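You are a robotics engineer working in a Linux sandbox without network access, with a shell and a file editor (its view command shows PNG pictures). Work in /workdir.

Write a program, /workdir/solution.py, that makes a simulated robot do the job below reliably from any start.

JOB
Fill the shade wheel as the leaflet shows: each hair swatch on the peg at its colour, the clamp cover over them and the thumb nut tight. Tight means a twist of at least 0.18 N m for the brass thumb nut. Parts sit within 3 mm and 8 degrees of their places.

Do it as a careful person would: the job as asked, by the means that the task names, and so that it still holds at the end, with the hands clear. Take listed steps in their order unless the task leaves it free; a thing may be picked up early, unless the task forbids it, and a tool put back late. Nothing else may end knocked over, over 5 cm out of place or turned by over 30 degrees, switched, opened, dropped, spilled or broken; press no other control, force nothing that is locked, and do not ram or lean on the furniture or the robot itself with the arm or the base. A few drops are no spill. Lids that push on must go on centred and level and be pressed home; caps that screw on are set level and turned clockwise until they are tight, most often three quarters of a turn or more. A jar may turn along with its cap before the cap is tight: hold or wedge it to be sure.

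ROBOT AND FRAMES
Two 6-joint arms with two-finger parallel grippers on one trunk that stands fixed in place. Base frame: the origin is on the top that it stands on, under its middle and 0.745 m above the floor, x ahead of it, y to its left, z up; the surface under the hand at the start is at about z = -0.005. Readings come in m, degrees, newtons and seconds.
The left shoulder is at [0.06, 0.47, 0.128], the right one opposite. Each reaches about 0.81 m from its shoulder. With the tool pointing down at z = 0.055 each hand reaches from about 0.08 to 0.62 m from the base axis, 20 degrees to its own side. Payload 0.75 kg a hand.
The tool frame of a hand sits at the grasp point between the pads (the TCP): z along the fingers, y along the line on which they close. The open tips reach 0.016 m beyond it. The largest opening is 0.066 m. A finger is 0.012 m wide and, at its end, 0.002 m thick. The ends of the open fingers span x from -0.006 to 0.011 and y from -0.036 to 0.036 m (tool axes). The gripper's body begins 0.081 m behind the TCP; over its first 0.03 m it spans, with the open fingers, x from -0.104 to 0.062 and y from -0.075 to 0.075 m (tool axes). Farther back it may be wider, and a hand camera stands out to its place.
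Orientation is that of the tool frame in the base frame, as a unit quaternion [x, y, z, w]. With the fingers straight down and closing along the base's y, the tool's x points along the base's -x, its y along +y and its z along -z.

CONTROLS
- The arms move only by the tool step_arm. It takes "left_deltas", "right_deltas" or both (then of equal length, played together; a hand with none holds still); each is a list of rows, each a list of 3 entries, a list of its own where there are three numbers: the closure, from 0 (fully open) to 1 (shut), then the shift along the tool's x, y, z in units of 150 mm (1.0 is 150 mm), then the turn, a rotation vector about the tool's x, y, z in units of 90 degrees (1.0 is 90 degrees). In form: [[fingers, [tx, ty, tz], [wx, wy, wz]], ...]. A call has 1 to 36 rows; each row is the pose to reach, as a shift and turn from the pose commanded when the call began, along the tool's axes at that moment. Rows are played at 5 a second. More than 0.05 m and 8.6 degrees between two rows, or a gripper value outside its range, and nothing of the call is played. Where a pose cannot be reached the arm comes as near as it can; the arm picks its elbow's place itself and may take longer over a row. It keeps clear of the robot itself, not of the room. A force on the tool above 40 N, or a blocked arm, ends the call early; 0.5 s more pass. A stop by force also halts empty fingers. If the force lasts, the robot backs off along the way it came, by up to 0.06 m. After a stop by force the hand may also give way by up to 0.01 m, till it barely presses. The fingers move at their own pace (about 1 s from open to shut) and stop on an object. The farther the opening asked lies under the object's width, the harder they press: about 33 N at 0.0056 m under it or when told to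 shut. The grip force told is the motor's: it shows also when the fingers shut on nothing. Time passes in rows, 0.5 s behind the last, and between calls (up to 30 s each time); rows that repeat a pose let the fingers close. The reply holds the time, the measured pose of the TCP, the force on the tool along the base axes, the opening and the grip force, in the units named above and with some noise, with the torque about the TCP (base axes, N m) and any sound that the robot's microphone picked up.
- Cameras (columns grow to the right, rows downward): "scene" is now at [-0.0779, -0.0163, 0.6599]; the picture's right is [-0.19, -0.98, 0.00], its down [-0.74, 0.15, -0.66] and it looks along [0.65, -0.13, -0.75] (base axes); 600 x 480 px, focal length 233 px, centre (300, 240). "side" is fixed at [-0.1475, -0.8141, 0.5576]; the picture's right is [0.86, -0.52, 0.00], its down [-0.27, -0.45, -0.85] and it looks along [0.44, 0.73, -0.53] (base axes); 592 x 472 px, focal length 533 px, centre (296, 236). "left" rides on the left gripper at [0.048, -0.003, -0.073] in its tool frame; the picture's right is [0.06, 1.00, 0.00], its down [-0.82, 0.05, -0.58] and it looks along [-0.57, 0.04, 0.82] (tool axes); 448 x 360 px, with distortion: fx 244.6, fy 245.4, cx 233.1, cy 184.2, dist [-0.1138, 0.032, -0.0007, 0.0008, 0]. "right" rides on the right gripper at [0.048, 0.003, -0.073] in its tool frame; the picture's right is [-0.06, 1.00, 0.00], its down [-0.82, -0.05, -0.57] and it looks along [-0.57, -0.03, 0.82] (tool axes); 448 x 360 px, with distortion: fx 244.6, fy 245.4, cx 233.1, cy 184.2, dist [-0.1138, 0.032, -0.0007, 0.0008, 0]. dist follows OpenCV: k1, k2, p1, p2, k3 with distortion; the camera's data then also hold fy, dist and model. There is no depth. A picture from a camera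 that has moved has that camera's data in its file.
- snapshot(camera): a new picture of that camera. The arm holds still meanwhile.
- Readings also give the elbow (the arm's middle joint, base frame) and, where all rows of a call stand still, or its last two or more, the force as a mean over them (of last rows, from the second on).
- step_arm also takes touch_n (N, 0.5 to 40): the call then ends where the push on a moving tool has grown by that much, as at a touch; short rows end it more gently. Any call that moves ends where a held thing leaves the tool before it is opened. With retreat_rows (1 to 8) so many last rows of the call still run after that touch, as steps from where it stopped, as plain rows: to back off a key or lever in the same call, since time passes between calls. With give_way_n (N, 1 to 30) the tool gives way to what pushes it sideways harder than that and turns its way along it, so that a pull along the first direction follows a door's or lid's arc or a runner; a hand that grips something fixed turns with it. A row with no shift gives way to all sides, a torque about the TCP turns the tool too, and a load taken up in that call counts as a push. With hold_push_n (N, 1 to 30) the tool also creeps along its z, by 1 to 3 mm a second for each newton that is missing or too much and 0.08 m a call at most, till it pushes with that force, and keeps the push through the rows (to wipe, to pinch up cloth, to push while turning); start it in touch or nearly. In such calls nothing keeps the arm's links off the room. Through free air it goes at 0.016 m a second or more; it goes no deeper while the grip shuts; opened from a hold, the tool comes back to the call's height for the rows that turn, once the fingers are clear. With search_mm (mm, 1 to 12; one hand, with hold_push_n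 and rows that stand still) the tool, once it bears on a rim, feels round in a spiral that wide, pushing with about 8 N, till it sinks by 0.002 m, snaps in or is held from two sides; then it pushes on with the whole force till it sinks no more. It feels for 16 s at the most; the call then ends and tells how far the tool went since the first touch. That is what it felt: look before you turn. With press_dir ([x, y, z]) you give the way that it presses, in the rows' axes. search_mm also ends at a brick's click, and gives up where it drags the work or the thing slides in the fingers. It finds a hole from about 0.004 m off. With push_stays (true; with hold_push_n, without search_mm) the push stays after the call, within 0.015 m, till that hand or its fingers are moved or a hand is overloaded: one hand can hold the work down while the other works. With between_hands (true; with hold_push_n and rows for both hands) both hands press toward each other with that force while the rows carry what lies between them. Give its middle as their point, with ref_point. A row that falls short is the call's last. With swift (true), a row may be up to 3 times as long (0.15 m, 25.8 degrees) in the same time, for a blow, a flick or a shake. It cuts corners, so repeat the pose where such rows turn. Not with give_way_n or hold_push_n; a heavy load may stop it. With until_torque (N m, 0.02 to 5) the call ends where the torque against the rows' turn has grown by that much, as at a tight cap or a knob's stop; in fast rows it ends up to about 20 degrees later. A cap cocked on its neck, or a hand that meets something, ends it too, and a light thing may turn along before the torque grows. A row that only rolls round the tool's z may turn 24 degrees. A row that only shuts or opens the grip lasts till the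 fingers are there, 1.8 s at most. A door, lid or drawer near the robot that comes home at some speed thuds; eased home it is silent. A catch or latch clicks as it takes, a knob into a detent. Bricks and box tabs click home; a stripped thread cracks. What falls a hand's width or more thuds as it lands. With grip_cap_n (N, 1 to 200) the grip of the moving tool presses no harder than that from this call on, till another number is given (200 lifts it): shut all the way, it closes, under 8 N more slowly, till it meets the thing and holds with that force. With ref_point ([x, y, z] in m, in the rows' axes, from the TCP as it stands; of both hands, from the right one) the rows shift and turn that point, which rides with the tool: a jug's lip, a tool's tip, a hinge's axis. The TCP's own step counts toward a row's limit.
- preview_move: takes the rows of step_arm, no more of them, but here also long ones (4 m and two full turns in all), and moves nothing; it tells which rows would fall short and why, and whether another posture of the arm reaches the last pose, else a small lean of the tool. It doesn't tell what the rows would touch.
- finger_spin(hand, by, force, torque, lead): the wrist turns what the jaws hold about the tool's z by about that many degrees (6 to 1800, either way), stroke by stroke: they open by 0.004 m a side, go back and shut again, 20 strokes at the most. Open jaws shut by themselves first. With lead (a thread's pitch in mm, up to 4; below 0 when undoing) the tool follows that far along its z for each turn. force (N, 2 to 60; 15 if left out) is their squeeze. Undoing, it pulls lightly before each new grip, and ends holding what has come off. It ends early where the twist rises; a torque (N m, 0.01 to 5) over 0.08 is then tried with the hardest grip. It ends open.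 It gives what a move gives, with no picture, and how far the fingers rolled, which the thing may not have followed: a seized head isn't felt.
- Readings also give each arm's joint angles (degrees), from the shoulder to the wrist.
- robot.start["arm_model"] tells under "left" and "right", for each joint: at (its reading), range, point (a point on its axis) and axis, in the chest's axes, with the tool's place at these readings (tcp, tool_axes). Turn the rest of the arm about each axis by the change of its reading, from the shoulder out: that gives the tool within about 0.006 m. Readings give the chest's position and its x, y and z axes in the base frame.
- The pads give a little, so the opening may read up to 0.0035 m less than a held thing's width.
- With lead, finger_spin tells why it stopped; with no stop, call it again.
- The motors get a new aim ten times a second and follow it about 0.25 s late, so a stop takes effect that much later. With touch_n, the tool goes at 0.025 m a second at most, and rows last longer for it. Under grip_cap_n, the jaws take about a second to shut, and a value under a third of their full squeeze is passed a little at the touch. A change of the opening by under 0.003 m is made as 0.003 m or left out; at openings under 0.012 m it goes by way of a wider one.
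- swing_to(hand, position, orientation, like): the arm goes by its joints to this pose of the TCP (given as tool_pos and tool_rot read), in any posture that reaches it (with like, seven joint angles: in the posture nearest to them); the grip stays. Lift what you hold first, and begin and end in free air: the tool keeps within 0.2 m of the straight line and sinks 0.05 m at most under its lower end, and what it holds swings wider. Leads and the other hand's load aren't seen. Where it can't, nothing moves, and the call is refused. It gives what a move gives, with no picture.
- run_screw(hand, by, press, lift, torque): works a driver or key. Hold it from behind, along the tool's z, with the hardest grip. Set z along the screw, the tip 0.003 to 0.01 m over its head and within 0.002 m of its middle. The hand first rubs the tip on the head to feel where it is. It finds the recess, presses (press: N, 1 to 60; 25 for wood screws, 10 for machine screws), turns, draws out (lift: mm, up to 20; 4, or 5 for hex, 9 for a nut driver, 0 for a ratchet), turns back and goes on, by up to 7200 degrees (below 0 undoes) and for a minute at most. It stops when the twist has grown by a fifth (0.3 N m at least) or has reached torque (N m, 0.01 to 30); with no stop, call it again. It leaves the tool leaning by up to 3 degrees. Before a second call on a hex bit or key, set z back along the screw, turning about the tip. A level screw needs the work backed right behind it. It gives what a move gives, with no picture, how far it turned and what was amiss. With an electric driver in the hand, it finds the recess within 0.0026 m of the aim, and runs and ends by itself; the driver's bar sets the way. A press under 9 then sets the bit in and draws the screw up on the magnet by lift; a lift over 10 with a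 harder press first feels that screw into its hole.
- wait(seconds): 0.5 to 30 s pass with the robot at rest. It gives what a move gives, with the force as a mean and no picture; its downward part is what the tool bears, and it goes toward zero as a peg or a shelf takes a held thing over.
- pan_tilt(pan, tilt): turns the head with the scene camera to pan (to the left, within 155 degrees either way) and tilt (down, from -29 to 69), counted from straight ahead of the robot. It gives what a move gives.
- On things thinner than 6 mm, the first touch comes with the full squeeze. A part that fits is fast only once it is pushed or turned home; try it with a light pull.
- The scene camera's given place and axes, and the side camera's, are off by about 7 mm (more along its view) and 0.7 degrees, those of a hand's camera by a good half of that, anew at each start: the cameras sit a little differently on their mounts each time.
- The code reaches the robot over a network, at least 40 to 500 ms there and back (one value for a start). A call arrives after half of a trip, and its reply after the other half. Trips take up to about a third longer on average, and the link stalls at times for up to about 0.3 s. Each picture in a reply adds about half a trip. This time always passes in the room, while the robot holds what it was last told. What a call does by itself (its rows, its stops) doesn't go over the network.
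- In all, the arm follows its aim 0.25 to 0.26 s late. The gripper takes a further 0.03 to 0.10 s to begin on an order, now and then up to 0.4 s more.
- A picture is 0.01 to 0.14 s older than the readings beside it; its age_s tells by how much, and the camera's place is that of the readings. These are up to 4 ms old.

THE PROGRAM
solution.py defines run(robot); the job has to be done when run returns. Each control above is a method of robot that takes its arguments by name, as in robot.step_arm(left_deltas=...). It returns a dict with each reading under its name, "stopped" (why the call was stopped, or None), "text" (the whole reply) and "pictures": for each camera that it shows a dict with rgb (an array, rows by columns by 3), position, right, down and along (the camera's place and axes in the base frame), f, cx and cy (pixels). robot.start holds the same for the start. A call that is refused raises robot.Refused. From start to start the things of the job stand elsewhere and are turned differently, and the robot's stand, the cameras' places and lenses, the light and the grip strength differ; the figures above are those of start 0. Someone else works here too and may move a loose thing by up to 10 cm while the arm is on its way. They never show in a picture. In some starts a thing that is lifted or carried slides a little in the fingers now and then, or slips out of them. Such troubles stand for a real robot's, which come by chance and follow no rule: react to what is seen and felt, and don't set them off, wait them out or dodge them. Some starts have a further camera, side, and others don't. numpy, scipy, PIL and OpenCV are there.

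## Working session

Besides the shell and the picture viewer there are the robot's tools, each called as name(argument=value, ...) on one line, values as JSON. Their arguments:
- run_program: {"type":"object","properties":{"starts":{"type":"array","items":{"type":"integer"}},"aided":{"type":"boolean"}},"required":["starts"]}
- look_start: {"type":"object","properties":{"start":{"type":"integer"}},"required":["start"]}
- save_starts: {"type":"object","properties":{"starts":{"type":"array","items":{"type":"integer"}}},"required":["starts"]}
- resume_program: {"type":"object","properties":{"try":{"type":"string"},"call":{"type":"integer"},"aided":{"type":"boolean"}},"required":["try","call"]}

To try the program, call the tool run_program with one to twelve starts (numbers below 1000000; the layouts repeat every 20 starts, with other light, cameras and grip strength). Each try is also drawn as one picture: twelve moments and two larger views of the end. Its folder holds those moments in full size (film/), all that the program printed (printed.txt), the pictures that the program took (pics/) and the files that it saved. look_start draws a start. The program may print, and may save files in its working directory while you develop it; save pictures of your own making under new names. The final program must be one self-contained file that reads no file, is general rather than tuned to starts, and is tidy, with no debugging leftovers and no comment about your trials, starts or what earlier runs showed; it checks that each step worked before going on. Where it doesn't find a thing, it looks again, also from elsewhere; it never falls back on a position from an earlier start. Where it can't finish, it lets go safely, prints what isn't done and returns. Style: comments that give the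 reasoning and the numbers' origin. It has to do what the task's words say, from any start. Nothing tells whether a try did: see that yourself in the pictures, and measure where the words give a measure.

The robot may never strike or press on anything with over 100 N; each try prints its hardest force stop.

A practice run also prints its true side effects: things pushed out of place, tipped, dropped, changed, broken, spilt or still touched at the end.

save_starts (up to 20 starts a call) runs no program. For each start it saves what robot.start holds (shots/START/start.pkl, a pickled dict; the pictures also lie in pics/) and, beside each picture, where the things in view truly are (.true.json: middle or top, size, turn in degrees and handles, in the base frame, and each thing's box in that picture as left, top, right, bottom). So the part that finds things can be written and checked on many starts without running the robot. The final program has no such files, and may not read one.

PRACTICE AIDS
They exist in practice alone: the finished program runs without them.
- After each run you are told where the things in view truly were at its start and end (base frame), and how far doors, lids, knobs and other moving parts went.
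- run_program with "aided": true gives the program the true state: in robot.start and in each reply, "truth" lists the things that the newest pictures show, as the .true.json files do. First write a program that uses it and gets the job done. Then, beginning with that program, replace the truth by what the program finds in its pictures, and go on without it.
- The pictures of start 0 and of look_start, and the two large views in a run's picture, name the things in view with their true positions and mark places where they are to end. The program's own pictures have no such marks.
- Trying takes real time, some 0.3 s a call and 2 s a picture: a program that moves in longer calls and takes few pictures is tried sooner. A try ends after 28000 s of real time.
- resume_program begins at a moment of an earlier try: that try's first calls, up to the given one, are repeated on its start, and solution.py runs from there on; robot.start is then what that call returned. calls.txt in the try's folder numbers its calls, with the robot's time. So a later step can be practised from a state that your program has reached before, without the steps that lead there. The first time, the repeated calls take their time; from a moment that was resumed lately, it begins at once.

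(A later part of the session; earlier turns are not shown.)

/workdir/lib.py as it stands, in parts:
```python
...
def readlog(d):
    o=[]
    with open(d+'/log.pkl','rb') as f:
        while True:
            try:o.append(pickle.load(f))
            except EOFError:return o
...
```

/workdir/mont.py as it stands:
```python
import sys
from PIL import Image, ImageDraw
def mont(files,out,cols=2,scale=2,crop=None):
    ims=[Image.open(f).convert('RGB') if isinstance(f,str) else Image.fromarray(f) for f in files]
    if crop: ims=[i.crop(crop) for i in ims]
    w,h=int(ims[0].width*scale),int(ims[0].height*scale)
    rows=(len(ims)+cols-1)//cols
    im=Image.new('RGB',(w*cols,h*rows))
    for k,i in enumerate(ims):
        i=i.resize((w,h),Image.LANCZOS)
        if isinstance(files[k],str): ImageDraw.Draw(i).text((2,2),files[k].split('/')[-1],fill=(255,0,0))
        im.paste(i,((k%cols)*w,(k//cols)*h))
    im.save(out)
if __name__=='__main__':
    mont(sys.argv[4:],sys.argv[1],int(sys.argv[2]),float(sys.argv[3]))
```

run_program(starts=[220012,230013,240014,250015,260016,270017,280018,290019,300006,310010,320003,330009])

```text
start 220012: the program ran to its end; ended at 678 s after 572 calls; force stops 0; side effects: none; picture: runs/051_start220012/film.png
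truly, at the start (base frame, m): shade wheel stand middle [0.323, 0.03, 0.033], turned -105.0 degrees; red hair swatch middle [0.21, -0.171, 0.011], turned -12.0 degrees; orange hair swatch middle [0.179, -0.318, 0.011], turned -12.0 degrees; yellow hair swatch middle [0.285, 0.355, 0.011], turned -12.0 degrees; green hair swatch middle [0.168, -0.367, 0.011], turned -12.0 degrees; teal hair swatch middle [0.316, 0.502, 0.011], turned -12.0 degrees; blue hair swatch middle [0.264, 0.257, 0.011], turned -12.0 degrees; purple hair swatch middle [0.199, -0.22, 0.011], turned -12.0 degrees; pink hair swatch middle [0.295, 0.404, 0.011], turned -12.0 degrees; white hair swatch middle [0.22, -0.122, 0.011], turned -12.0 degrees; grey hair swatch middle [0.189, -0.269, 0.011], turned -12.0 degrees; brown hair swatch middle [0.305, 0.453, 0.011], turned -12.0 degrees; black hair swatch middle [0.274, 0.306, 0.011], turned -12.0 degrees; clamp cover middle [0.383, 0.278, 0.008], turned -24.0 degrees; brass thumb nut middle [0.309, -0.171, 0.008], turned -126.0 degrees; cream parts board middle [0.342, 0.368, 0.0], turned -102.0 degrees
truly, at the end (base frame, m): shade wheel stand middle [0.324, 0.033, 0.033], turned -109.0 degrees; red hair swatch middle [0.397, 0.007, 0.042], turned -19.0 degrees; orange hair swatch middle [0.375, -0.025, 0.042], turned -49.0 degrees; yellow hair swatch middle [0.339, -0.043, 0.042], turned -78.0 degrees; green hair swatch middle [0.3, -0.04, 0.042], turned -109.0 degrees; teal hair swatch middle [0.266, -0.018, 0.042], turned -139.0 degrees; blue hair swatch middle [0.249, 0.018, 0.042], turned -169.0 degrees; purple hair swatch middle [0.252, 0.058, 0.042], turned 161.0 degrees; pink hair swatch middle [0.274, 0.091, 0.042], turned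 131.0 degrees; white hair swatch middle [0.309, 0.108, 0.042], turned 101.0 degrees; grey hair swatch middle [0.349, 0.106, 0.042], turned 71.0 degrees; brown hair swatch middle [0.382, 0.083, 0.042], turned 41.0 degrees; black hair swatch middle [0.4, 0.048, 0.042], turned 11.0 degrees; clamp cover middle [0.324, 0.033, 0.054], turned -52.0 degrees; brass thumb nut middle [0.324, 0.033, 0.07], turned 13.0 degrees; cream parts board middle [0.342, 0.368, 0.0], turned -102.0 degrees
Done: the wheel is filled and clamped tight.

start 230013: the program ran to its end; ended at 554 s after 490 calls; force stops 0; side effects: none; picture: runs/051_start230013/film.png
truly, at the start (base frame, m): shade wheel stand middle [0.299, -0.014, 0.036], turned 78.0 degrees; red hair swatch middle [0.287, -0.251, 0.014], turned 7.0 degrees; orange hair swatch middle [0.307, -0.4, 0.014], turned 7.0 degrees; yellow hair swatch middle [0.244, 0.262, 0.014], turned 2.0 degrees; green hair swatch middle [0.313, -0.449, 0.014], turned 7.0 degrees; teal hair swatch middle [0.239, 0.412, 0.014], turned 2.0 degrees; blue hair swatch middle [0.247, 0.162, 0.014], turned 2.0 degrees; purple hair swatch middle [0.294, -0.3, 0.014], turned 7.0 degrees; pink hair swatch middle [0.242, 0.312, 0.014], turned 2.0 degrees; white hair swatch middle [0.281, -0.201, 0.014], turned 7.0 degrees; grey hair swatch middle [0.3, -0.35, 0.014], turned 7.0 degrees; brown hair swatch middle [0.241, 0.362, 0.014], turned 2.0 degrees; black hair swatch middle [0.246, 0.212, 0.014], turned 2.0 degrees; clamp cover middle [0.372, 0.192, 0.011], turned -116.0 degrees; brass thumb nut middle [0.414, -0.204, 0.011], turned 58.0 degrees; shade wheel leaflet middle [0.595, -0.055, 0.129], turned -84.0 degrees
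truly, at the end (base frame, m): shade wheel stand middle [0.3, -0.016, 0.036], turned 74.0 degrees; red hair swatch middle [0.226, 0.004, 0.045], turned 164.0 degrees; orange hair swatch middle [0.246, 0.038, 0.045], turned 135.0 degrees; yellow hair swatch middle [0.28, 0.058, 0.045], turned 105.0 degrees; green hair swatch middle [0.32, 0.058, 0.045], turned 75.0 degrees; teal hair swatch middle [0.355, 0.037, 0.045], turned 44.0 degrees; blue hair swatch middle [0.374, 0.003, 0.045], turned 14.0 degrees; purple hair swatch middle [0.374, -0.037, 0.045], turned -15.0 degrees; pink hair swatch middle [0.354, -0.071, 0.045], turned -45.0 degrees; white hair swatch middle [0.319, -0.091, 0.045], turned -75.0 degrees; grey hair swatch middle [0.28, -0.091, 0.045], turned -105.0 degrees; brown hair swatch middle [0.245, -0.07, 0.045], turned -135.0 degrees; black hair swatch middle [0.225, -0.036, 0.045], turned -165.0 degrees; clamp cover middle [0.3, -0.016, 0.057], turned -57.0 degrees; brass thumb nut middle [0.3, -0.016, 0.073], turned -75.0 degrees; green parts board middle [0.35, -0.318, 0.003], turned -83.0 degrees
Done: the wheel is filled and clamped tight.

start 240014: the program ran to its end; ended at 760 s after 576 calls; force stops 0; side effects: none; picture: runs/051_start240014/film.png
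truly, at the start (base frame, m): shade wheel stand middle [0.265, -0.026, 0.037], turned -79.0 degrees; red hair swatch middle [0.288, -0.251, 0.015], turned 2.0 degrees; orange hair swatch middle [0.294, -0.401, 0.015], turned 2.0 degrees; yellow hair swatch middle [0.269, 0.237, 0.015], turned 7.0 degrees; green hair swatch middle [0.296, -0.451, 0.015], turned 2.0 degrees; teal hair swatch middle [0.252, 0.386, 0.015], turned 7.0 degrees; blue hair swatch middle [0.28, 0.137, 0.015], turned 7.0 degrees; purple hair swatch middle [0.29, -0.301, 0.015], turned 2.0 degrees; pink hair swatch middle [0.263, 0.286, 0.015], turned 7.0 degrees; white hair swatch middle [0.286, -0.201, 0.015], turned 2.0 degrees; grey hair swatch middle [0.292, -0.351, 0.015], turned 2.0 degrees; brown hair swatch middle [0.258, 0.336, 0.015], turned 7.0 degrees; black hair swatch middle [0.275, 0.187, 0.015], turned 7.0 degrees; clamp cover middle [0.391, 0.215, 0.012], turned -83.0 degrees; brass thumb nut middle [0.382, -0.242, 0.012], turned 79.0 degrees; cream parts board middle [0.319, 0.267, 0.004], turned -83.0 degrees
truly, at the end (base frame, m): shade wheel stand middle [0.27, -0.036, 0.037], turned -88.0 degrees; red hair swatch middle [0.347, -0.032, 0.046], turned 3.0 degrees; orange hair swatch middle [0.338, -0.072, 0.046], turned -28.0 degrees; yellow hair swatch middle [0.311, -0.101, 0.046], turned -58.0 degrees; green hair swatch middle [0.272, -0.113, 0.046], turned -88.0 degrees; teal hair swatch middle [0.234, -0.105, 0.046], turned -118.0 degrees; blue hair swatch middle [0.205, -0.077, 0.046], turned -148.0 degrees; purple hair swatch middle [0.193, -0.039, 0.046], turned -178.0 degrees; pink hair swatch middle [0.202, 0.0, 0.046], turned 152.0 degrees; white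 hair swatch middle [0.229, 0.029, 0.046], turned 122.0 degrees; grey hair swatch middle [0.267, 0.041, 0.046], turned 92.0 degrees; brown hair swatch middle [0.306, 0.032, 0.046], turned 62.0 degrees; black hair swatch middle [0.335, 0.005, 0.046], turned 32.0 degrees; clamp cover middle [0.27, -0.037, 0.057], turned -112.0 degrees; brass thumb nut middle [0.27, -0.036, 0.073], turned 58.0 degrees; green parts board middle [0.344, -0.324, 0.004], turned -88.0 degrees
thumb nut: it isn't between the fingers
thumb nut: it isn't between the fingers
Done: the wheel is filled and clamped tight.

start 250015: the program ran to its end; ended at 831 s after 619 calls; force stops 0; side effects: none; picture: runs/051_start250015/film.png
truly, at the start (base frame, m): shade wheel stand middle [0.279, -0.04, 0.038], turned 26.0 degrees; red hair swatch middle [0.298, -0.273, 0.016], turned 5.0 degrees; orange hair swatch middle [0.311, -0.423, 0.016], turned 5.0 degrees; yellow hair swatch middle [0.236, 0.25, 0.016], turned -1.0 degrees; green hair swatch middle [0.316, -0.473, 0.016], turned 5.0 degrees; teal hair swatch middle [0.238, 0.4, 0.016], turned -1.0 degrees; blue hair swatch middle [0.234, 0.15, 0.016], turned -1.0 degrees; purple hair swatch middle [0.302, -0.323, 0.016], turned 5.0 degrees; pink hair swatch middle [0.236, 0.3, 0.016], turned -1.0 degrees; white hair swatch middle [0.294, -0.224, 0.016], turned 5.0 degrees; grey hair swatch middle [0.307, -0.373, 0.016], turned 5.0 degrees; brown hair swatch middle [0.237, 0.35, 0.016], turned -1.0 degrees; black hair swatch middle [0.235, 0.2, 0.016], turned -1.0 degrees; clamp cover middle [0.354, 0.213, 0.013], turned -91.0 degrees; brass thumb nut middle [0.428, -0.248, 0.013], turned 8.0 degrees; cream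 parts board middle [0.289, 0.274, 0.005], turned -91.0 degrees
truly, at the end (base frame, m): shade wheel stand middle [0.277, -0.041, 0.038], turned 22.0 degrees; red hair swatch middle [0.248, 0.03, 0.047], turned 112.0 degrees; orange hair swatch middle [0.286, 0.035, 0.047], turned 83.0 degrees; yellow hair swatch middle [0.324, 0.021, 0.047], turned 53.0 degrees; green hair swatch middle [0.348, -0.012, 0.047], turned 22.0 degrees; teal hair swatch middle [0.353, -0.051, 0.047], turned -7.0 degrees; blue hair swatch middle [0.338, -0.088, 0.047], turned -38.0 degrees; purple hair swatch middle [0.306, -0.112, 0.047], turned -68.0 degrees; pink hair swatch middle [0.267, -0.117, 0.047], turned -97.0 degrees; white hair swatch middle [0.23, -0.101, 0.047], turned -128.0 degrees; grey hair swatch middle [0.206, -0.071, 0.047], turned -157.0 degrees; brown hair swatch middle [0.201, -0.031, 0.047], turned 173.0 degrees; black hair swatch middle [0.215, 0.006, 0.047], turned 143.0 degrees; clamp cover middle [0.277, -0.041, 0.059], turned 24.0 degrees; brass thumb nut middle [0.277, -0.041, 0.075], turned 13.0 degrees; green parts board middle [0.357, -0.343, 0.005], turned -85.0 degrees
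clamp cover: stopped in row 5 (left hand): the held thing left the tool; the commanded pose is now the measured one
Done: the wheel is filled and clamped tight.

start 260016: the program ran to its end; ended at 636 s after 512 calls; force stops 0; side effects: none; picture: runs/051_start260016/film.png
truly, at the start (base frame, m): shade wheel stand middle [0.256, -0.028, 0.037], turned -116.0 degrees; red hair swatch middle [0.225, -0.264, 0.015], turned 1.0 degrees; orange hair swatch middle [0.228, -0.414, 0.015], turned 1.0 degrees; yellow hair swatch middle [0.222, 0.248, 0.015], turned -4.0 degrees; green hair swatch middle [0.229, -0.464, 0.015], turned 1.0 degrees; teal hair swatch middle [0.231, 0.398, 0.015], turned -4.0 degrees; blue hair swatch middle [0.215, 0.148, 0.015], turned -4.0 degrees; purple hair swatch middle [0.226, -0.314, 0.015], turned 1.0 degrees; pink hair swatch middle [0.225, 0.298, 0.015], turned -4.0 degrees; white hair swatch middle [0.224, -0.214, 0.015], turned 1.0 degrees; grey hair swatch middle [0.227, -0.364, 0.015], turned 1.0 degrees; brown hair swatch middle [0.228, 0.348, 0.015], turned -4.0 degrees; black hair swatch middle [0.219, 0.198, 0.015], turned -4.0 degrees; clamp cover middle [0.357, 0.216, 0.012], turned -9.0 degrees; brass thumb nut middle [0.33, -0.294, 0.012], turned -43.0 degrees; shade wheel leaflet middle [0.523, -0.16, 0.131], turned -92.0 degrees
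truly, at the end (base frame, m): shade wheel stand middle [0.255, -0.028, 0.037], turned -120.0 degrees; red hair swatch middle [0.321, -0.067, 0.046], turned -30.0 degrees; orange hair swatch middle [0.293, -0.095, 0.046], turned -60.0 degrees; yellow hair swatch middle [0.255, -0.105, 0.046], turned -90.0 degrees; green hair swatch middle [0.216, -0.095, 0.046], turned -120.0 degrees; teal hair swatch middle [0.189, -0.066, 0.046], turned -149.0 degrees; blue hair swatch middle [0.178, -0.027, 0.046], turned 180.0 degrees; purple hair swatch middle [0.189, 0.012, 0.046], turned 149.0 degrees; pink hair swatch middle [0.218, 0.039, 0.046], turned 119.0 degrees; white hair swatch middle [0.256, 0.049, 0.046], turned 90.0 degrees; grey hair swatch middle [0.294, 0.038, 0.046], turned 60.0 degrees; brown hair swatch middle [0.322, 0.01, 0.046], turned 29.0 degrees; black hair swatch middle [0.332, -0.029, 0.046], turned -1.0 degrees; clamp cover middle [0.255, -0.028, 0.058], turned 19.0 degrees; brass thumb nut middle [0.255, -0.028, 0.074], turned -48.0 degrees; green parts board middle [0.28, -0.338, 0.004], turned -89.0 degrees
Done: the wheel is filled and clamped tight.

start 270017: the program ran to its end; ended at 606 s after 490 calls; force stops 0; side effects: none; picture: runs/051_start270017/film.png
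truly, at the start (base frame, m): shade wheel stand middle [0.305, 0.016, 0.031], turned -88.0 degrees; red hair swatch middle [0.279, -0.187, 0.009], turned 1.0 degrees; orange hair swatch middle [0.282, -0.337, 0.009], turned 1.0 degrees; yellow hair swatch middle [0.255, 0.337, 0.009], turned -1.0 degrees; green hair swatch middle [0.284, -0.387, 0.009], turned 1.0 degrees; teal hair swatch middle [0.258, 0.487, 0.009], turned -1.0 degrees; blue hair swatch middle [0.253, 0.237, 0.009], turned -1.0 degrees; purple hair swatch middle [0.28, -0.237, 0.009], turned 1.0 degrees; pink hair swatch middle [0.256, 0.387, 0.009], turned -1.0 degrees; white hair swatch middle [0.277, -0.137, 0.009], turned 1.0 degrees; grey hair swatch middle [0.281, -0.287, 0.009], turned 1.0 degrees; brown hair swatch middle [0.257, 0.437, 0.009], turned -1.0 degrees; black hair swatch middle [0.254, 0.287, 0.009], turned -1.0 degrees; clamp cover middle [0.387, 0.284, 0.006], turned 75.0 degrees; brass thumb nut middle [0.408, -0.157, 0.006], turned 12.0 degrees; green parts board middle [0.333, -0.26, -0.001], turned -89.0 degrees
truly, at the end (base frame, m): shade wheel stand middle [0.303, 0.018, 0.031], turned -91.0 degrees; red hair swatch middle [0.379, 0.015, 0.04], turned -3.0 degrees; orange hair swatch middle [0.368, -0.022, 0.04], turned -31.0 degrees; yellow hair swatch middle [0.34, -0.049, 0.04], turned -61.0 degrees; green hair swatch middle [0.301, -0.059, 0.04], turned -91.0 degrees; teal hair swatch middle [0.262, -0.048, 0.04], turned -121.0 degrees; blue hair swatch middle [0.235, -0.019, 0.04], turned -151.0 degrees; purple hair swatch middle [0.226, 0.019, 0.04], turned 179.0 degrees; pink hair swatch middle [0.237, 0.058, 0.04], turned 149.0 degrees; white hair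 swatch middle [0.266, 0.086, 0.04], turned 119.0 degrees; grey hair swatch middle [0.304, 0.094, 0.04], turned 89.0 degrees; brown hair swatch middle [0.342, 0.084, 0.04], turned 58.0 degrees; black hair swatch middle [0.37, 0.055, 0.04], turned 29.0 degrees; clamp cover middle [0.302, 0.017, 0.052], turned 49.0 degrees; brass thumb nut middle [0.303, 0.018, 0.068], turned -163.0 degrees; cream parts board middle [0.308, 0.361, -0.001], turned -91.0 degrees
Done: the wheel is filled and clamped tight.

start 280018: the program ran to its end; ended at 742 s after 581 calls; force stops 0; side effects: none; picture: runs/051_start280018/film.png
truly, at the start (base frame, m): shade wheel stand middle [0.272, -0.044, 0.037], turned 178.0 degrees; red hair swatch middle [0.291, -0.269, 0.015], turned 2.0 degrees; orange hair swatch middle [0.296, -0.419, 0.015], turned 2.0 degrees; yellow hair swatch middle [0.272, 0.219, 0.015], turned 7.0 degrees; green hair swatch middle [0.298, -0.469, 0.015], turned 2.0 degrees; teal hair swatch middle [0.255, 0.368, 0.015], turned 7.0 degrees; blue hair swatch middle [0.284, 0.12, 0.015], turned 7.0 degrees; purple hair swatch middle [0.292, -0.319, 0.015], turned 2.0 degrees; pink hair swatch middle [0.267, 0.269, 0.015], turned 7.0 degrees; white hair swatch middle [0.289, -0.219, 0.015], turned 2.0 degrees; grey hair swatch middle [0.294, -0.369, 0.015], turned 2.0 degrees; brown hair swatch middle [0.261, 0.319, 0.015], turned 7.0 degrees; black hair swatch middle [0.278, 0.17, 0.015], turned 7.0 degrees; clamp cover middle [0.395, 0.199, 0.012], turned -83.0 degrees; brass thumb nut middle [0.4, -0.246, 0.012], turned -65.0 degrees; cream parts board middle [0.322, 0.25, 0.004], turned -83.0 degrees
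truly, at the end (base frame, m): shade wheel stand middle [0.273, -0.048, 0.037], turned 171.0 degrees; red hair swatch middle [0.261, -0.123, 0.046], turned -99.0 degrees; orange hair swatch middle [0.225, -0.107, 0.046], turned -130.0 degrees; yellow hair swatch middle [0.202, -0.075, 0.046], turned -159.0 degrees; green hair swatch middle [0.198, -0.036, 0.046], turned 171.0 degrees; teal hair swatch middle [0.214, 0.001, 0.046], turned 141.0 degrees; blue hair swatch middle [0.247, 0.024, 0.046], turned 110.0 degrees; purple hair swatch middle [0.286, 0.028, 0.046], turned 81.0 degrees; pink hair swatch middle [0.323, 0.011, 0.046], turned 50.0 degrees; white hair swatch middle [0.345, -0.021, 0.046], turned 21.0 degrees; grey hair swatch middle [0.35, -0.061, 0.046], turned -10.0 degrees; brown hair swatch middle [0.333, -0.097, 0.046], turned -39.0 degrees; black hair swatch middle [0.301, -0.12, 0.046], turned -69.0 degrees; clamp cover middle [0.273, -0.048, 0.057], turned -46.0 degrees; brass thumb nut middle [0.273, -0.048, 0.073], turned -68.0 degrees; green parts board middle [0.346, -0.342, 0.004], turned -88.0 degrees
Done: the wheel is filled and clamped tight.

start 290019: the program ran to its end; ended at 637 s after 577 calls; force stops 0; side effects: none; picture: runs/051_start290019/film.png
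truly, at the start (base frame, m): shade wheel stand middle [0.34, -0.025, 0.033], turned -14.0 degrees; red hair swatch middle [0.281, -0.253, 0.011], turned -7.0 degrees; orange hair swatch middle [0.264, -0.402, 0.011], turned -7.0 degrees; yellow hair swatch middle [0.292, 0.24, 0.011], turned -2.0 degrees; green hair swatch middle [0.258, -0.452, 0.011], turned -7.0 degrees; teal hair swatch middle [0.298, 0.39, 0.011], turned -2.0 degrees; blue hair swatch middle [0.289, 0.14, 0.011], turned -2.0 degrees; purple hair swatch middle [0.276, -0.303, 0.011], turned -7.0 degrees; pink hair swatch middle [0.294, 0.29, 0.011], turned -2.0 degrees; white hair swatch middle [0.287, -0.203, 0.011], turned -7.0 degrees; grey hair swatch middle [0.27, -0.352, 0.011], turned -7.0 degrees; brown hair swatch middle [0.296, 0.34, 0.011], turned -2.0 degrees; black hair swatch middle [0.29, 0.19, 0.011], turned -2.0 degrees; clamp cover middle [0.41, 0.2, 0.008], turned -92.0 degrees; brass thumb nut middle [0.399, -0.239, 0.008], turned 88.0 degrees; cream parts board middle [0.346, 0.263, 0.0], turned -92.0 degrees
truly, at the end (base frame, m): shade wheel stand middle [0.343, -0.032, 0.033], turned -23.0 degrees; red hair swatch middle [0.373, 0.039, 0.042], turned 67.0 degrees; orange hair swatch middle [0.405, 0.015, 0.042], turned 37.0 degrees; yellow hair swatch middle [0.42, -0.022, 0.042], turned 8.0 degrees; green hair swatch middle [0.415, -0.062, 0.042], turned -22.0 degrees; teal hair swatch middle [0.39, -0.094, 0.042], turned -53.0 degrees; blue hair swatch middle [0.353, -0.109, 0.042], turned -83.0 degrees; purple hair swatch middle [0.313, -0.103, 0.042], turned -114.0 degrees; pink hair swatch middle [0.282, -0.078, 0.042], turned -142.0 degrees; white hair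 swatch middle [0.266, -0.042, 0.042], turned -173.0 degrees; grey hair swatch middle [0.272, -0.003, 0.042], turned 158.0 degrees; brown hair swatch middle [0.297, 0.029, 0.042], turned 127.0 degrees; black hair swatch middle [0.333, 0.044, 0.042], turned 97.0 degrees; clamp cover middle [0.343, -0.032, 0.054], turned -10.0 degrees; brass thumb nut middle [0.343, -0.032, 0.07], turned -86.0 degrees; green parts board middle [0.325, -0.334, 0.0], turned -97.0 degrees
Done: the wheel is filled and clamped tight.

start 300006: the program ran to its end; ended at 668 s after 528 calls; force stops 0; side effects: none; picture: runs/051_start300006/film.png
truly, at the start (base frame, m): shade wheel stand middle [0.26, 0.042, 0.033], turned -82.0 degrees; red hair swatch middle [0.21, -0.174, 0.011], turned -6.0 degrees; orange hair swatch middle [0.196, -0.324, 0.011], turned -6.0 degrees; yellow hair swatch middle [0.276, 0.339, 0.011], turned -13.0 degrees; green hair swatch middle [0.191, -0.374, 0.011], turned -6.0 degrees; teal hair swatch middle [0.309, 0.486, 0.011], turned -13.0 degrees; blue hair swatch middle [0.254, 0.242, 0.011], turned -13.0 degrees; purple hair swatch middle [0.206, -0.224, 0.011], turned -6.0 degrees; pink hair swatch middle [0.287, 0.388, 0.011], turned -13.0 degrees; white hair swatch middle [0.215, -0.125, 0.011], turned -6.0 degrees; grey hair swatch middle [0.201, -0.274, 0.011], turned -6.0 degrees; brown hair swatch middle [0.298, 0.437, 0.011], turned -13.0 degrees; black hair swatch middle [0.265, 0.29, 0.011], turned -13.0 degrees; clamp cover middle [0.384, 0.261, 0.008], turned 13.0 degrees; brass thumb nut middle [0.332, -0.231, 0.008], turned 75.0 degrees; cream parts board middle [0.333, 0.352, 0.0], turned -103.0 degrees
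truly, at the end (base frame, m): shade wheel stand middle [0.257, 0.043, 0.033], turned -86.0 degrees; red hair swatch middle [0.334, 0.047, 0.042], turned 3.0 degrees; orange hair swatch middle [0.326, 0.008, 0.042], turned -26.0 degrees; yellow hair swatch middle [0.3, -0.021, 0.042], turned -56.0 degrees; green hair swatch middle [0.261, -0.034, 0.042], turned -86.0 degrees; teal hair swatch middle [0.222, -0.026, 0.042], turned -116.0 degrees; blue hair swatch middle [0.193, 0.0, 0.042], turned -146.0 degrees; purple hair swatch middle [0.18, 0.038, 0.042], turned -176.0 degrees; pink hair swatch middle [0.188, 0.078, 0.042], turned 153.0 degrees; white hair swatch middle [0.214, 0.107, 0.042], turned 124.0 degrees; grey hair swatch middle [0.253, 0.12, 0.042], turned 93.0 degrees; brown hair swatch middle [0.291, 0.111, 0.042], turned 63.0 degrees; black hair swatch middle [0.321, 0.085, 0.042], turned 33.0 degrees; clamp cover middle [0.256, 0.043, 0.053], turned -15.0 degrees; brass thumb nut middle [0.257, 0.043, 0.069], turned -153.0 degrees; cream parts board middle [0.333, 0.352, 0.0], turned -103.0 degrees
Done: the wheel is filled and clamped tight.

start 310010: the program ran to its end; ended at 587 s after 548 calls; force stops 0; side effects: none; picture: runs/051_start310010/film.png
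truly, at the start (base frame, m): shade wheel stand middle [0.315, 0.013, 0.034], turned -12.0 degrees; red hair swatch middle [0.236, -0.236, 0.012], turned 0.0 degrees; orange hair swatch middle [0.236, -0.386, 0.012], turned 0.0 degrees; yellow hair swatch middle [0.228, 0.289, 0.012], turned -9.0 degrees; green hair swatch middle [0.236, -0.436, 0.012], turned 0.0 degrees; teal hair swatch middle [0.251, 0.438, 0.012], turned -9.0 degrees; blue hair swatch middle [0.212, 0.191, 0.012], turned -9.0 degrees; purple hair swatch middle [0.236, -0.286, 0.012], turned 0.0 degrees; pink hair swatch middle [0.235, 0.339, 0.012], turned -9.0 degrees; white hair swatch middle [0.236, -0.186, 0.012], turned 0.0 degrees; grey hair swatch middle [0.236, -0.336, 0.012], turned 0.0 degrees; brown hair swatch middle [0.243, 0.388, 0.012], turned -9.0 degrees; black hair swatch middle [0.22, 0.24, 0.012], turned -9.0 degrees; clamp cover middle [0.34, 0.237, 0.009], turned -99.0 degrees; brass thumb nut middle [0.342, -0.223, 0.009], turned 163.0 degrees; cream parts board middle [0.284, 0.306, 0.001], turned -99.0 degrees
truly, at the end (base frame, m): shade wheel stand middle [0.312, 0.014, 0.034], turned -19.0 degrees; red hair swatch middle [0.337, 0.087, 0.043], turned 71.0 degrees; orange hair swatch middle [0.37, 0.065, 0.043], turned 42.0 degrees; yellow hair swatch middle [0.388, 0.029, 0.043], turned 11.0 degrees; green hair swatch middle [0.385, -0.011, 0.043], turned -19.0 degrees; teal hair swatch middle [0.363, -0.044, 0.043], turned -48.0 degrees; blue hair swatch middle [0.327, -0.061, 0.043], turned -79.0 degrees; purple hair swatch middle [0.287, -0.059, 0.043], turned -109.0 degrees; pink hair swatch middle [0.254, -0.036, 0.043], turned -139.0 degrees; white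 hair swatch middle [0.237, -0.001, 0.043], turned -169.0 degrees; grey hair swatch middle [0.24, 0.039, 0.043], turned 161.0 degrees; brown hair swatch middle [0.262, 0.072, 0.043], turned 131.0 degrees; black hair swatch middle [0.297, 0.089, 0.043], turned 102.0 degrees; clamp cover middle [0.312, 0.014, 0.055], turned -133.0 degrees; brass thumb nut middle [0.312, 0.014, 0.071], turned 2.0 degrees; green parts board middle [0.289, -0.312, 0.001], turned -90.0 degrees
Done: the wheel is filled and clamped tight.

start 320003: the program ran to its end; ended at 638 s after 577 calls; force stops 0; side effects: none; picture: runs/051_start320003/film.png
truly, at the start (base frame, m): shade wheel stand middle [0.309, -0.118, 0.033], turned -176.0 degrees; red hair swatch middle [0.261, -0.309, 0.011], turned -5.0 degrees; orange hair swatch middle [0.248, -0.458, 0.011], turned -5.0 degrees; yellow hair swatch middle [0.301, 0.218, 0.011], turned -13.0 degrees; green hair swatch middle [0.244, -0.508, 0.011], turned -5.0 degrees; teal hair swatch middle [0.334, 0.364, 0.011], turned -13.0 degrees; blue hair swatch middle [0.28, 0.12, 0.011], turned -13.0 degrees; purple hair swatch middle [0.257, -0.358, 0.011], turned -5.0 degrees; pink hair swatch middle [0.312, 0.266, 0.011], turned -13.0 degrees; white hair swatch middle [0.265, -0.259, 0.011], turned -5.0 degrees; grey hair swatch middle [0.252, -0.408, 0.011], turned -5.0 degrees; brown hair swatch middle [0.323, 0.315, 0.011], turned -13.0 degrees; black hair swatch middle [0.291, 0.169, 0.011], turned -13.0 degrees; clamp cover middle [0.415, 0.119, 0.008], turned -126.0 degrees; brass thumb nut middle [0.397, -0.292, 0.008], turned 34.0 degrees; cream parts board middle [0.359, 0.23, 0.001], turned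 -103.0 degrees
truly, at the end (base frame, m): shade wheel stand middle [0.309, -0.121, 0.033], turned -180.0 degrees; red hair swatch middle [0.309, -0.198, 0.042], turned -90.0 degrees; orange hair swatch middle [0.271, -0.188, 0.042], turned -120.0 degrees; yellow hair swatch middle [0.242, -0.16, 0.042], turned -150.0 degrees; green hair swatch middle [0.232, -0.122, 0.042], turned -179.0 degrees; teal hair swatch middle [0.242, -0.083, 0.042], turned 150.0 degrees; blue hair swatch middle [0.27, -0.055, 0.042], turned 121.0 degrees; purple hair swatch middle [0.309, -0.044, 0.042], turned 90.0 degrees; pink hair swatch middle [0.348, -0.055, 0.042], turned 58.0 degrees; white hair swatch middle [0.376, -0.083, 0.042], turned 30.0 degrees; grey hair swatch middle [0.386, -0.122, 0.042], turned 0.0 degrees; brown hair swatch middle [0.376, -0.159, 0.042], turned -30.0 degrees; black hair swatch middle [0.348, -0.188, 0.042], turned -59.0 degrees; clamp cover middle [0.309, -0.122, 0.054], turned -79.0 degrees; brass thumb nut middle [0.309, -0.121, 0.07], turned 27.0 degrees; green parts board middle [0.307, -0.388, 0.001], turned -95.0 degrees
Done: the wheel is filled and clamped tight.

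start 330009: the program ran to its end; ended at 623 s after 561 calls; force stops 0; side effects: none; picture: runs/051_start330009/film.png
truly, at the start (base frame, m): shade wheel stand middle [0.301, 0.055, 0.036], turned 107.0 degrees; red hair swatch middle [0.248, -0.153, 0.014], turned -9.0 degrees; orange hair swatch middle [0.225, -0.301, 0.014], turned -9.0 degrees; yellow hair swatch middle [0.303, 0.357, 0.014], turned -10.0 degrees; green hair swatch middle [0.217, -0.35, 0.014], turned -9.0 degrees; teal hair swatch middle [0.328, 0.505, 0.014], turned -10.0 degrees; blue hair swatch middle [0.286, 0.258, 0.014], turned -10.0 degrees; purple hair swatch middle [0.241, -0.202, 0.014], turned -9.0 degrees; pink hair swatch middle [0.311, 0.406, 0.014], turned -10.0 degrees; white hair swatch middle [0.256, -0.103, 0.014], turned -9.0 degrees; grey hair swatch middle [0.233, -0.251, 0.014], turned -9.0 degrees; brown hair swatch middle [0.32, 0.455, 0.014], turned -10.0 degrees; black hair swatch middle [0.294, 0.308, 0.014], turned -10.0 degrees; clamp cover middle [0.429, 0.313, 0.011], turned 141.0 degrees; brass thumb nut middle [0.364, -0.186, 0.011], turned -99.0 degrees; cream parts board middle [0.359, 0.372, 0.004], turned -100.0 degrees
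truly, at the end (base frame, m): shade wheel stand middle [0.295, 0.057, 0.036], turned 99.0 degrees; red hair swatch middle [0.219, 0.045, 0.045], turned -171.0 degrees; orange hair swatch middle [0.223, 0.084, 0.045], turned 159.0 degrees; yellow hair swatch middle [0.247, 0.117, 0.045], turned 129.0 degrees; green hair swatch middle [0.283, 0.134, 0.045], turned 99.0 degrees; teal hair swatch middle [0.322, 0.129, 0.045], turned 69.0 degrees; blue hair swatch middle [0.355, 0.106, 0.045], turned 39.0 degrees; purple hair swatch middle [0.371, 0.07, 0.045], turned 10.0 degrees; pink hair swatch middle [0.367, 0.03, 0.045], turned -21.0 degrees; white hair swatch middle [0.343, -0.003, 0.045], turned -51.0 degrees; grey hair swatch middle [0.307, -0.019, 0.045], turned -81.0 degrees; brown hair swatch middle [0.268, -0.015, 0.045], turned -111.0 degrees; black hair swatch middle [0.235, 0.009, 0.045], turned -141.0 degrees; clamp cover middle [0.296, 0.057, 0.057], turned 89.0 degrees; brass thumb nut middle [0.295, 0.057, 0.073], turned 82.0 degrees; cream parts board middle [0.359, 0.372, 0.004], turned -100.0 degrees
Done: the wheel is filled and clamped tight.
```

```bash
cd /workdir && awk '/SEATED thumb/{f=1} f{print substr($0,1,210)}' runs/051_start240014/notes.txt; python3 - <<'EOF'
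from lib import *
L=readlog('runs/051_start240014')
n0=[int(l[1:].split()[0]) for l in open('runs/051_start240014/notes.txt') if 'SETBACK' in l]
for i,(n,k,r) in enumerate([x for x in L if not isinstance(x[2],str)]):
    if any(-6<i-m<=0 for m in n0):
        h='right' if 'right_deltas' in k or k.get('hand')=='right' or k.get('camera')=='right' else 'left'
        print(i,n,h,k.get(h+'_deltas',[[0]])[-1][0],r[h+'_opening'],r[h+'_finger_force'],r[h+'_contact_force'],r[h+'_ft_torque'],r[h+'_joint angles'][-1],r['stopped'])
EOF
grep -B4 -A12 SETBACK runs/051_start250015/notes.txt | cut -c1-150
```

```text
[438 561s] SEATED thumb nut [-0.11 -0.20 -0.07 -0.32  1.11 -0.00] 0.85 34
[443 567s] wheel [ 0.05 -0.20 -0.19  0.22  0.14  0.05] [0.9] 356
[443 567s] NUT 30.17 0.90 tool [-0.19  0.28 65.36] 2160.00
[446 572s]    at 89.24 [0.99 0.38 1.44] [-2.80 -6.00  1.00] 514.46
[447 573s]    at 89.24 [0.89 0.38 1.44] [ -8.70 -17.00  -2.80] 514.50
[448 574s]    at 89.24 [0.89 0.28 0.94] [ -8.60 -17.10  -4.40] 514.74
[454 583s] wheel [ 0.25 -0.79  0.14  0.13 -0.00 -1.11] [0.87] 296
[454 583s] NUT 28.99 0.90 tool [-0.17 -1.19 46.43] 1835.24
[457 590s]    at 89.57 [-0.85 -1.31 -2.72] [ -7.90 -16.50  -4.00] 516.47
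[458 590s]    at 89.57 [-0.35  0.00 -0.02] [10.10 21.00  0.40] 514.54
[464 600s] wheel [ 0.09 -0.04 -0.06  0.13  0.06 -0.19] [0.88] 309
[464 600s] NUT 28.10 0.90 tool [ 0.38 -0.16 47.62] 1510.61
[467 607s]    at 89.37 [-0.00  0.08  1.07] [ 6.20 11.90 -3.50] 514.81
[473 617s] wheel [ 0.09 -0.57  0.25  0.10  0.04 -0.29] [0.88] 304
[473 617s] NUT 27.26 0.88 tool [ 0.33 -0.01 46.71] 1185.56
[480 632s] wheel [ 0.05  0.10 -0.06  0.12  0.03 -0.14] [0.88] 311
[480 632s] NUT 26.37 0.93 tool [ 0.60 -0.04 47.42] 860.45
[487 646s] wheel [ 0.41 -0.66  0.03  0.14  0.06 -0.78] [0.87] 310
[487 646s] NUT 25.53 0.97 tool [ 0.15 -0.08 47.03] 536.04
[494 660s] wheel [-0.13 -0.39  0.08  0.12  0.04 -0.45] [0.88] 309
[494 660s] NUT 24.62 0.90 tool [ 0.41 -0.22 46.89] 210.61
[497 667s]    at 89.51 [ 0.75 -0.14 -0.29] [1.20 5.10 0.40] 512.87
[524 696s] SETBACK thumb nut it isn't between the fingers
[525 697s] STOP stopped in row 1 (right hand): the held thing left the tool; the commanded pose is now the measured one 514.52
[529 701s] wheel [ 3.23 -8.72 -0.59 -0.05 -0.10 -5.69] [0.25, 0.92, 0.19] 410
[534 709s] wheel [-0.79  0.34 -0.08  0.14 -0.07  0.14] [0.89] 355
[534 709s] NUT 24.16 0.85 tool [ 1.08 -0.61 63.66] -72.95
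[537 715s]    at 89.35 [-0.89 -0.36 -0.97] [-5.00 -9.30 -4.80] 508.83
[538 716s]    at 89.35 [-0.79 -0.76 -0.96] [11.10 20.30 -0.60] 508.59
[539 717s]    at 89.35 [-0.69 -0.76 -1.06] [ 9.70 19.80  0.00] 508.59
[550 728s] SETBACK thumb nut it isn't between the fingers
[557 736s] wheel [ 0.42 -0.62 -0.21 -0.05  0.23 -0.35] [0.93] 540
[560 740s] wheel [-0.39  0.52 -0.18  0.03  0.33  0.17] [0.9] 361
[560 740s] NUT 23.81 0.95 tool [-0.61 -0.69 64.46] -136.36
[563 743s]    at 89.25 [-0.42  0.47  0.34] [-1.50 -3.00 -8.90] 508.64
[574 755s] wheel [ 0.26 -0.14 -0.19  0.03  0.31 -0.23] [0.9] 323
[574 755s] NUT 23.79 1.00 tool [-0.71  0.30 47.26] -172.34
[574 755s] twists -172.34 [0.00 0.00 0.05 0.06 0.05 0.03 0.07 0.04 0.05 0.05 0.10 0.19 0.20 0.23 0.35 0.27 0.20 0.18 0.12 0.18 0.26 0.35 0.24 0.08 0.15 0.04 0.17 0.24 0.19 0.20 0.02 0.09 0.34 0.30 0.22 0.13 0.1
 0.22 0.10 0.26 0.38 0.45]
519 step_arm right 1.0 0.0305 21.3 [-5.2, -6.9, 0.6] [-0.34, 0.31, 0.08] 101.5 None
520 step_arm right 1.0 0.0298 20.8 [-3.9, -4.6, -1.2] [-0.38, 0.1, 0.15] 105.7 None
521 step_arm right 1.0 0.0292 21.1 [3.5, 12.3, 0.6] [-0.29, 0.34, 0.04] 110.0 None
522 step_arm right 1.0 0.029 20.4 [-5.4, -7.6, -0.6] [0.24, -0.03, 0.17] 113.4 None
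523 step_arm right 1.0 0.0288 20.8 [-4.8, -6.6, -0.2] [0.29, -0.12, 0.24] 117.1 None
524 step_arm right 1.0 0.02 21.2 [-3.1, 0.0, -2.3] [-0.07, 0.18, 0.19] 121.4 None
545 step_arm right 1.0 0.0306 20.9 [4.5, 9.0, 1.1] [-0.27, 0.2, 0.34] -134.5 None
546 step_arm right 1.0 0.0308 21.2 [-1.3, -6.8, 0.1] [0.2, -0.04, 0.3] -129.9 None
547 step_arm right 1.0 0.031 21.3 [6.3, 10.0, 3.8] [-0.36, 0.26, 0.22] -126.1 None
548 step_arm right 1.0 0.0306 21.1 [-3.2, -9.6, -3.1] [0.41, -0.33, 0.13] -121.4 None
549 step_arm right 1.0 0.0302 20.7 [3.6, 3.5, 0.5] [-0.12, 0.18, 0.1] -117.5 None
550 step_arm right 1.0 0.0272 21.0 [10.4, 9.5, 3.0] [0.29, -0.02, 0.02] -99.5 None
[458 606s] relocate [-0.14 -0.01  0.22  0.02 -0.13 -0.00] 0.87 118 119 0 6.43
[459 608s]    at 14.14 [-0.82 -0.82 -0.24] [ 3.50 -1.50  7.50] 341.74
[462 611s] held [-0.45 -0.25 -0.35 -0.06 -0.01 -0.00] 0.84 49 49 29.90
[463 613s] STOP stopped in row 5 (left hand): the held thing left the tool; the commanded pose is now the measured one 365.52
[463 613s] SETBACK clamp cover stopped in row 5 (left hand): the held thing left the tool; the commanded pose is now the measured one
[473 627s] sighting Cover [359.63 213.16   4.83   0.03   0.01   0.00] [('clamp ', 0.0), ('red sw', inf)] 0.21
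[473 627s] plan clamp cover 2.11 0.22 0.22
[473 627s]   grasp left 4
[476 631s] relocate [-0.12 -0.19  1.70  0.02 -0.22  0.00] 0.83 57 59 0 6.53
[478 633s] relocate [-0.23  0.10  0.22  0.07  0.08 -0.00] 0.86 115 112 0 6.75
[479 635s]    at 14.46 [-0.89  0.07 -0.29] [ 4.30 -3.00  5.30] 477.11
[482 638s] held [ 0.09 -0.18 -0.48 -0.42 -0.21  0.00] 0.86 50 49 30.40
[486 645s] held [ 0.20  0.22  0.14 -0.57  0.83  0.00] 0.88 50 50 30.40
[486 645s] wheel [-0.47  0.01  0.10 -0.20 -0.08  0.19] [0.93] 199
[488 646s] held [ 0.06 -0.01  0.04  0.01  0.22  0.00] 0.86 49 48 30.40
[488 646s] wheel [ 0.12  0.22  0.08 -0.22 -0.18  0.01] [0.94] 202
[489 648s]    at 80.69 [ 0.80 -1.24  1.19] [ 3.00 -5.60  6.60] 522.20
```

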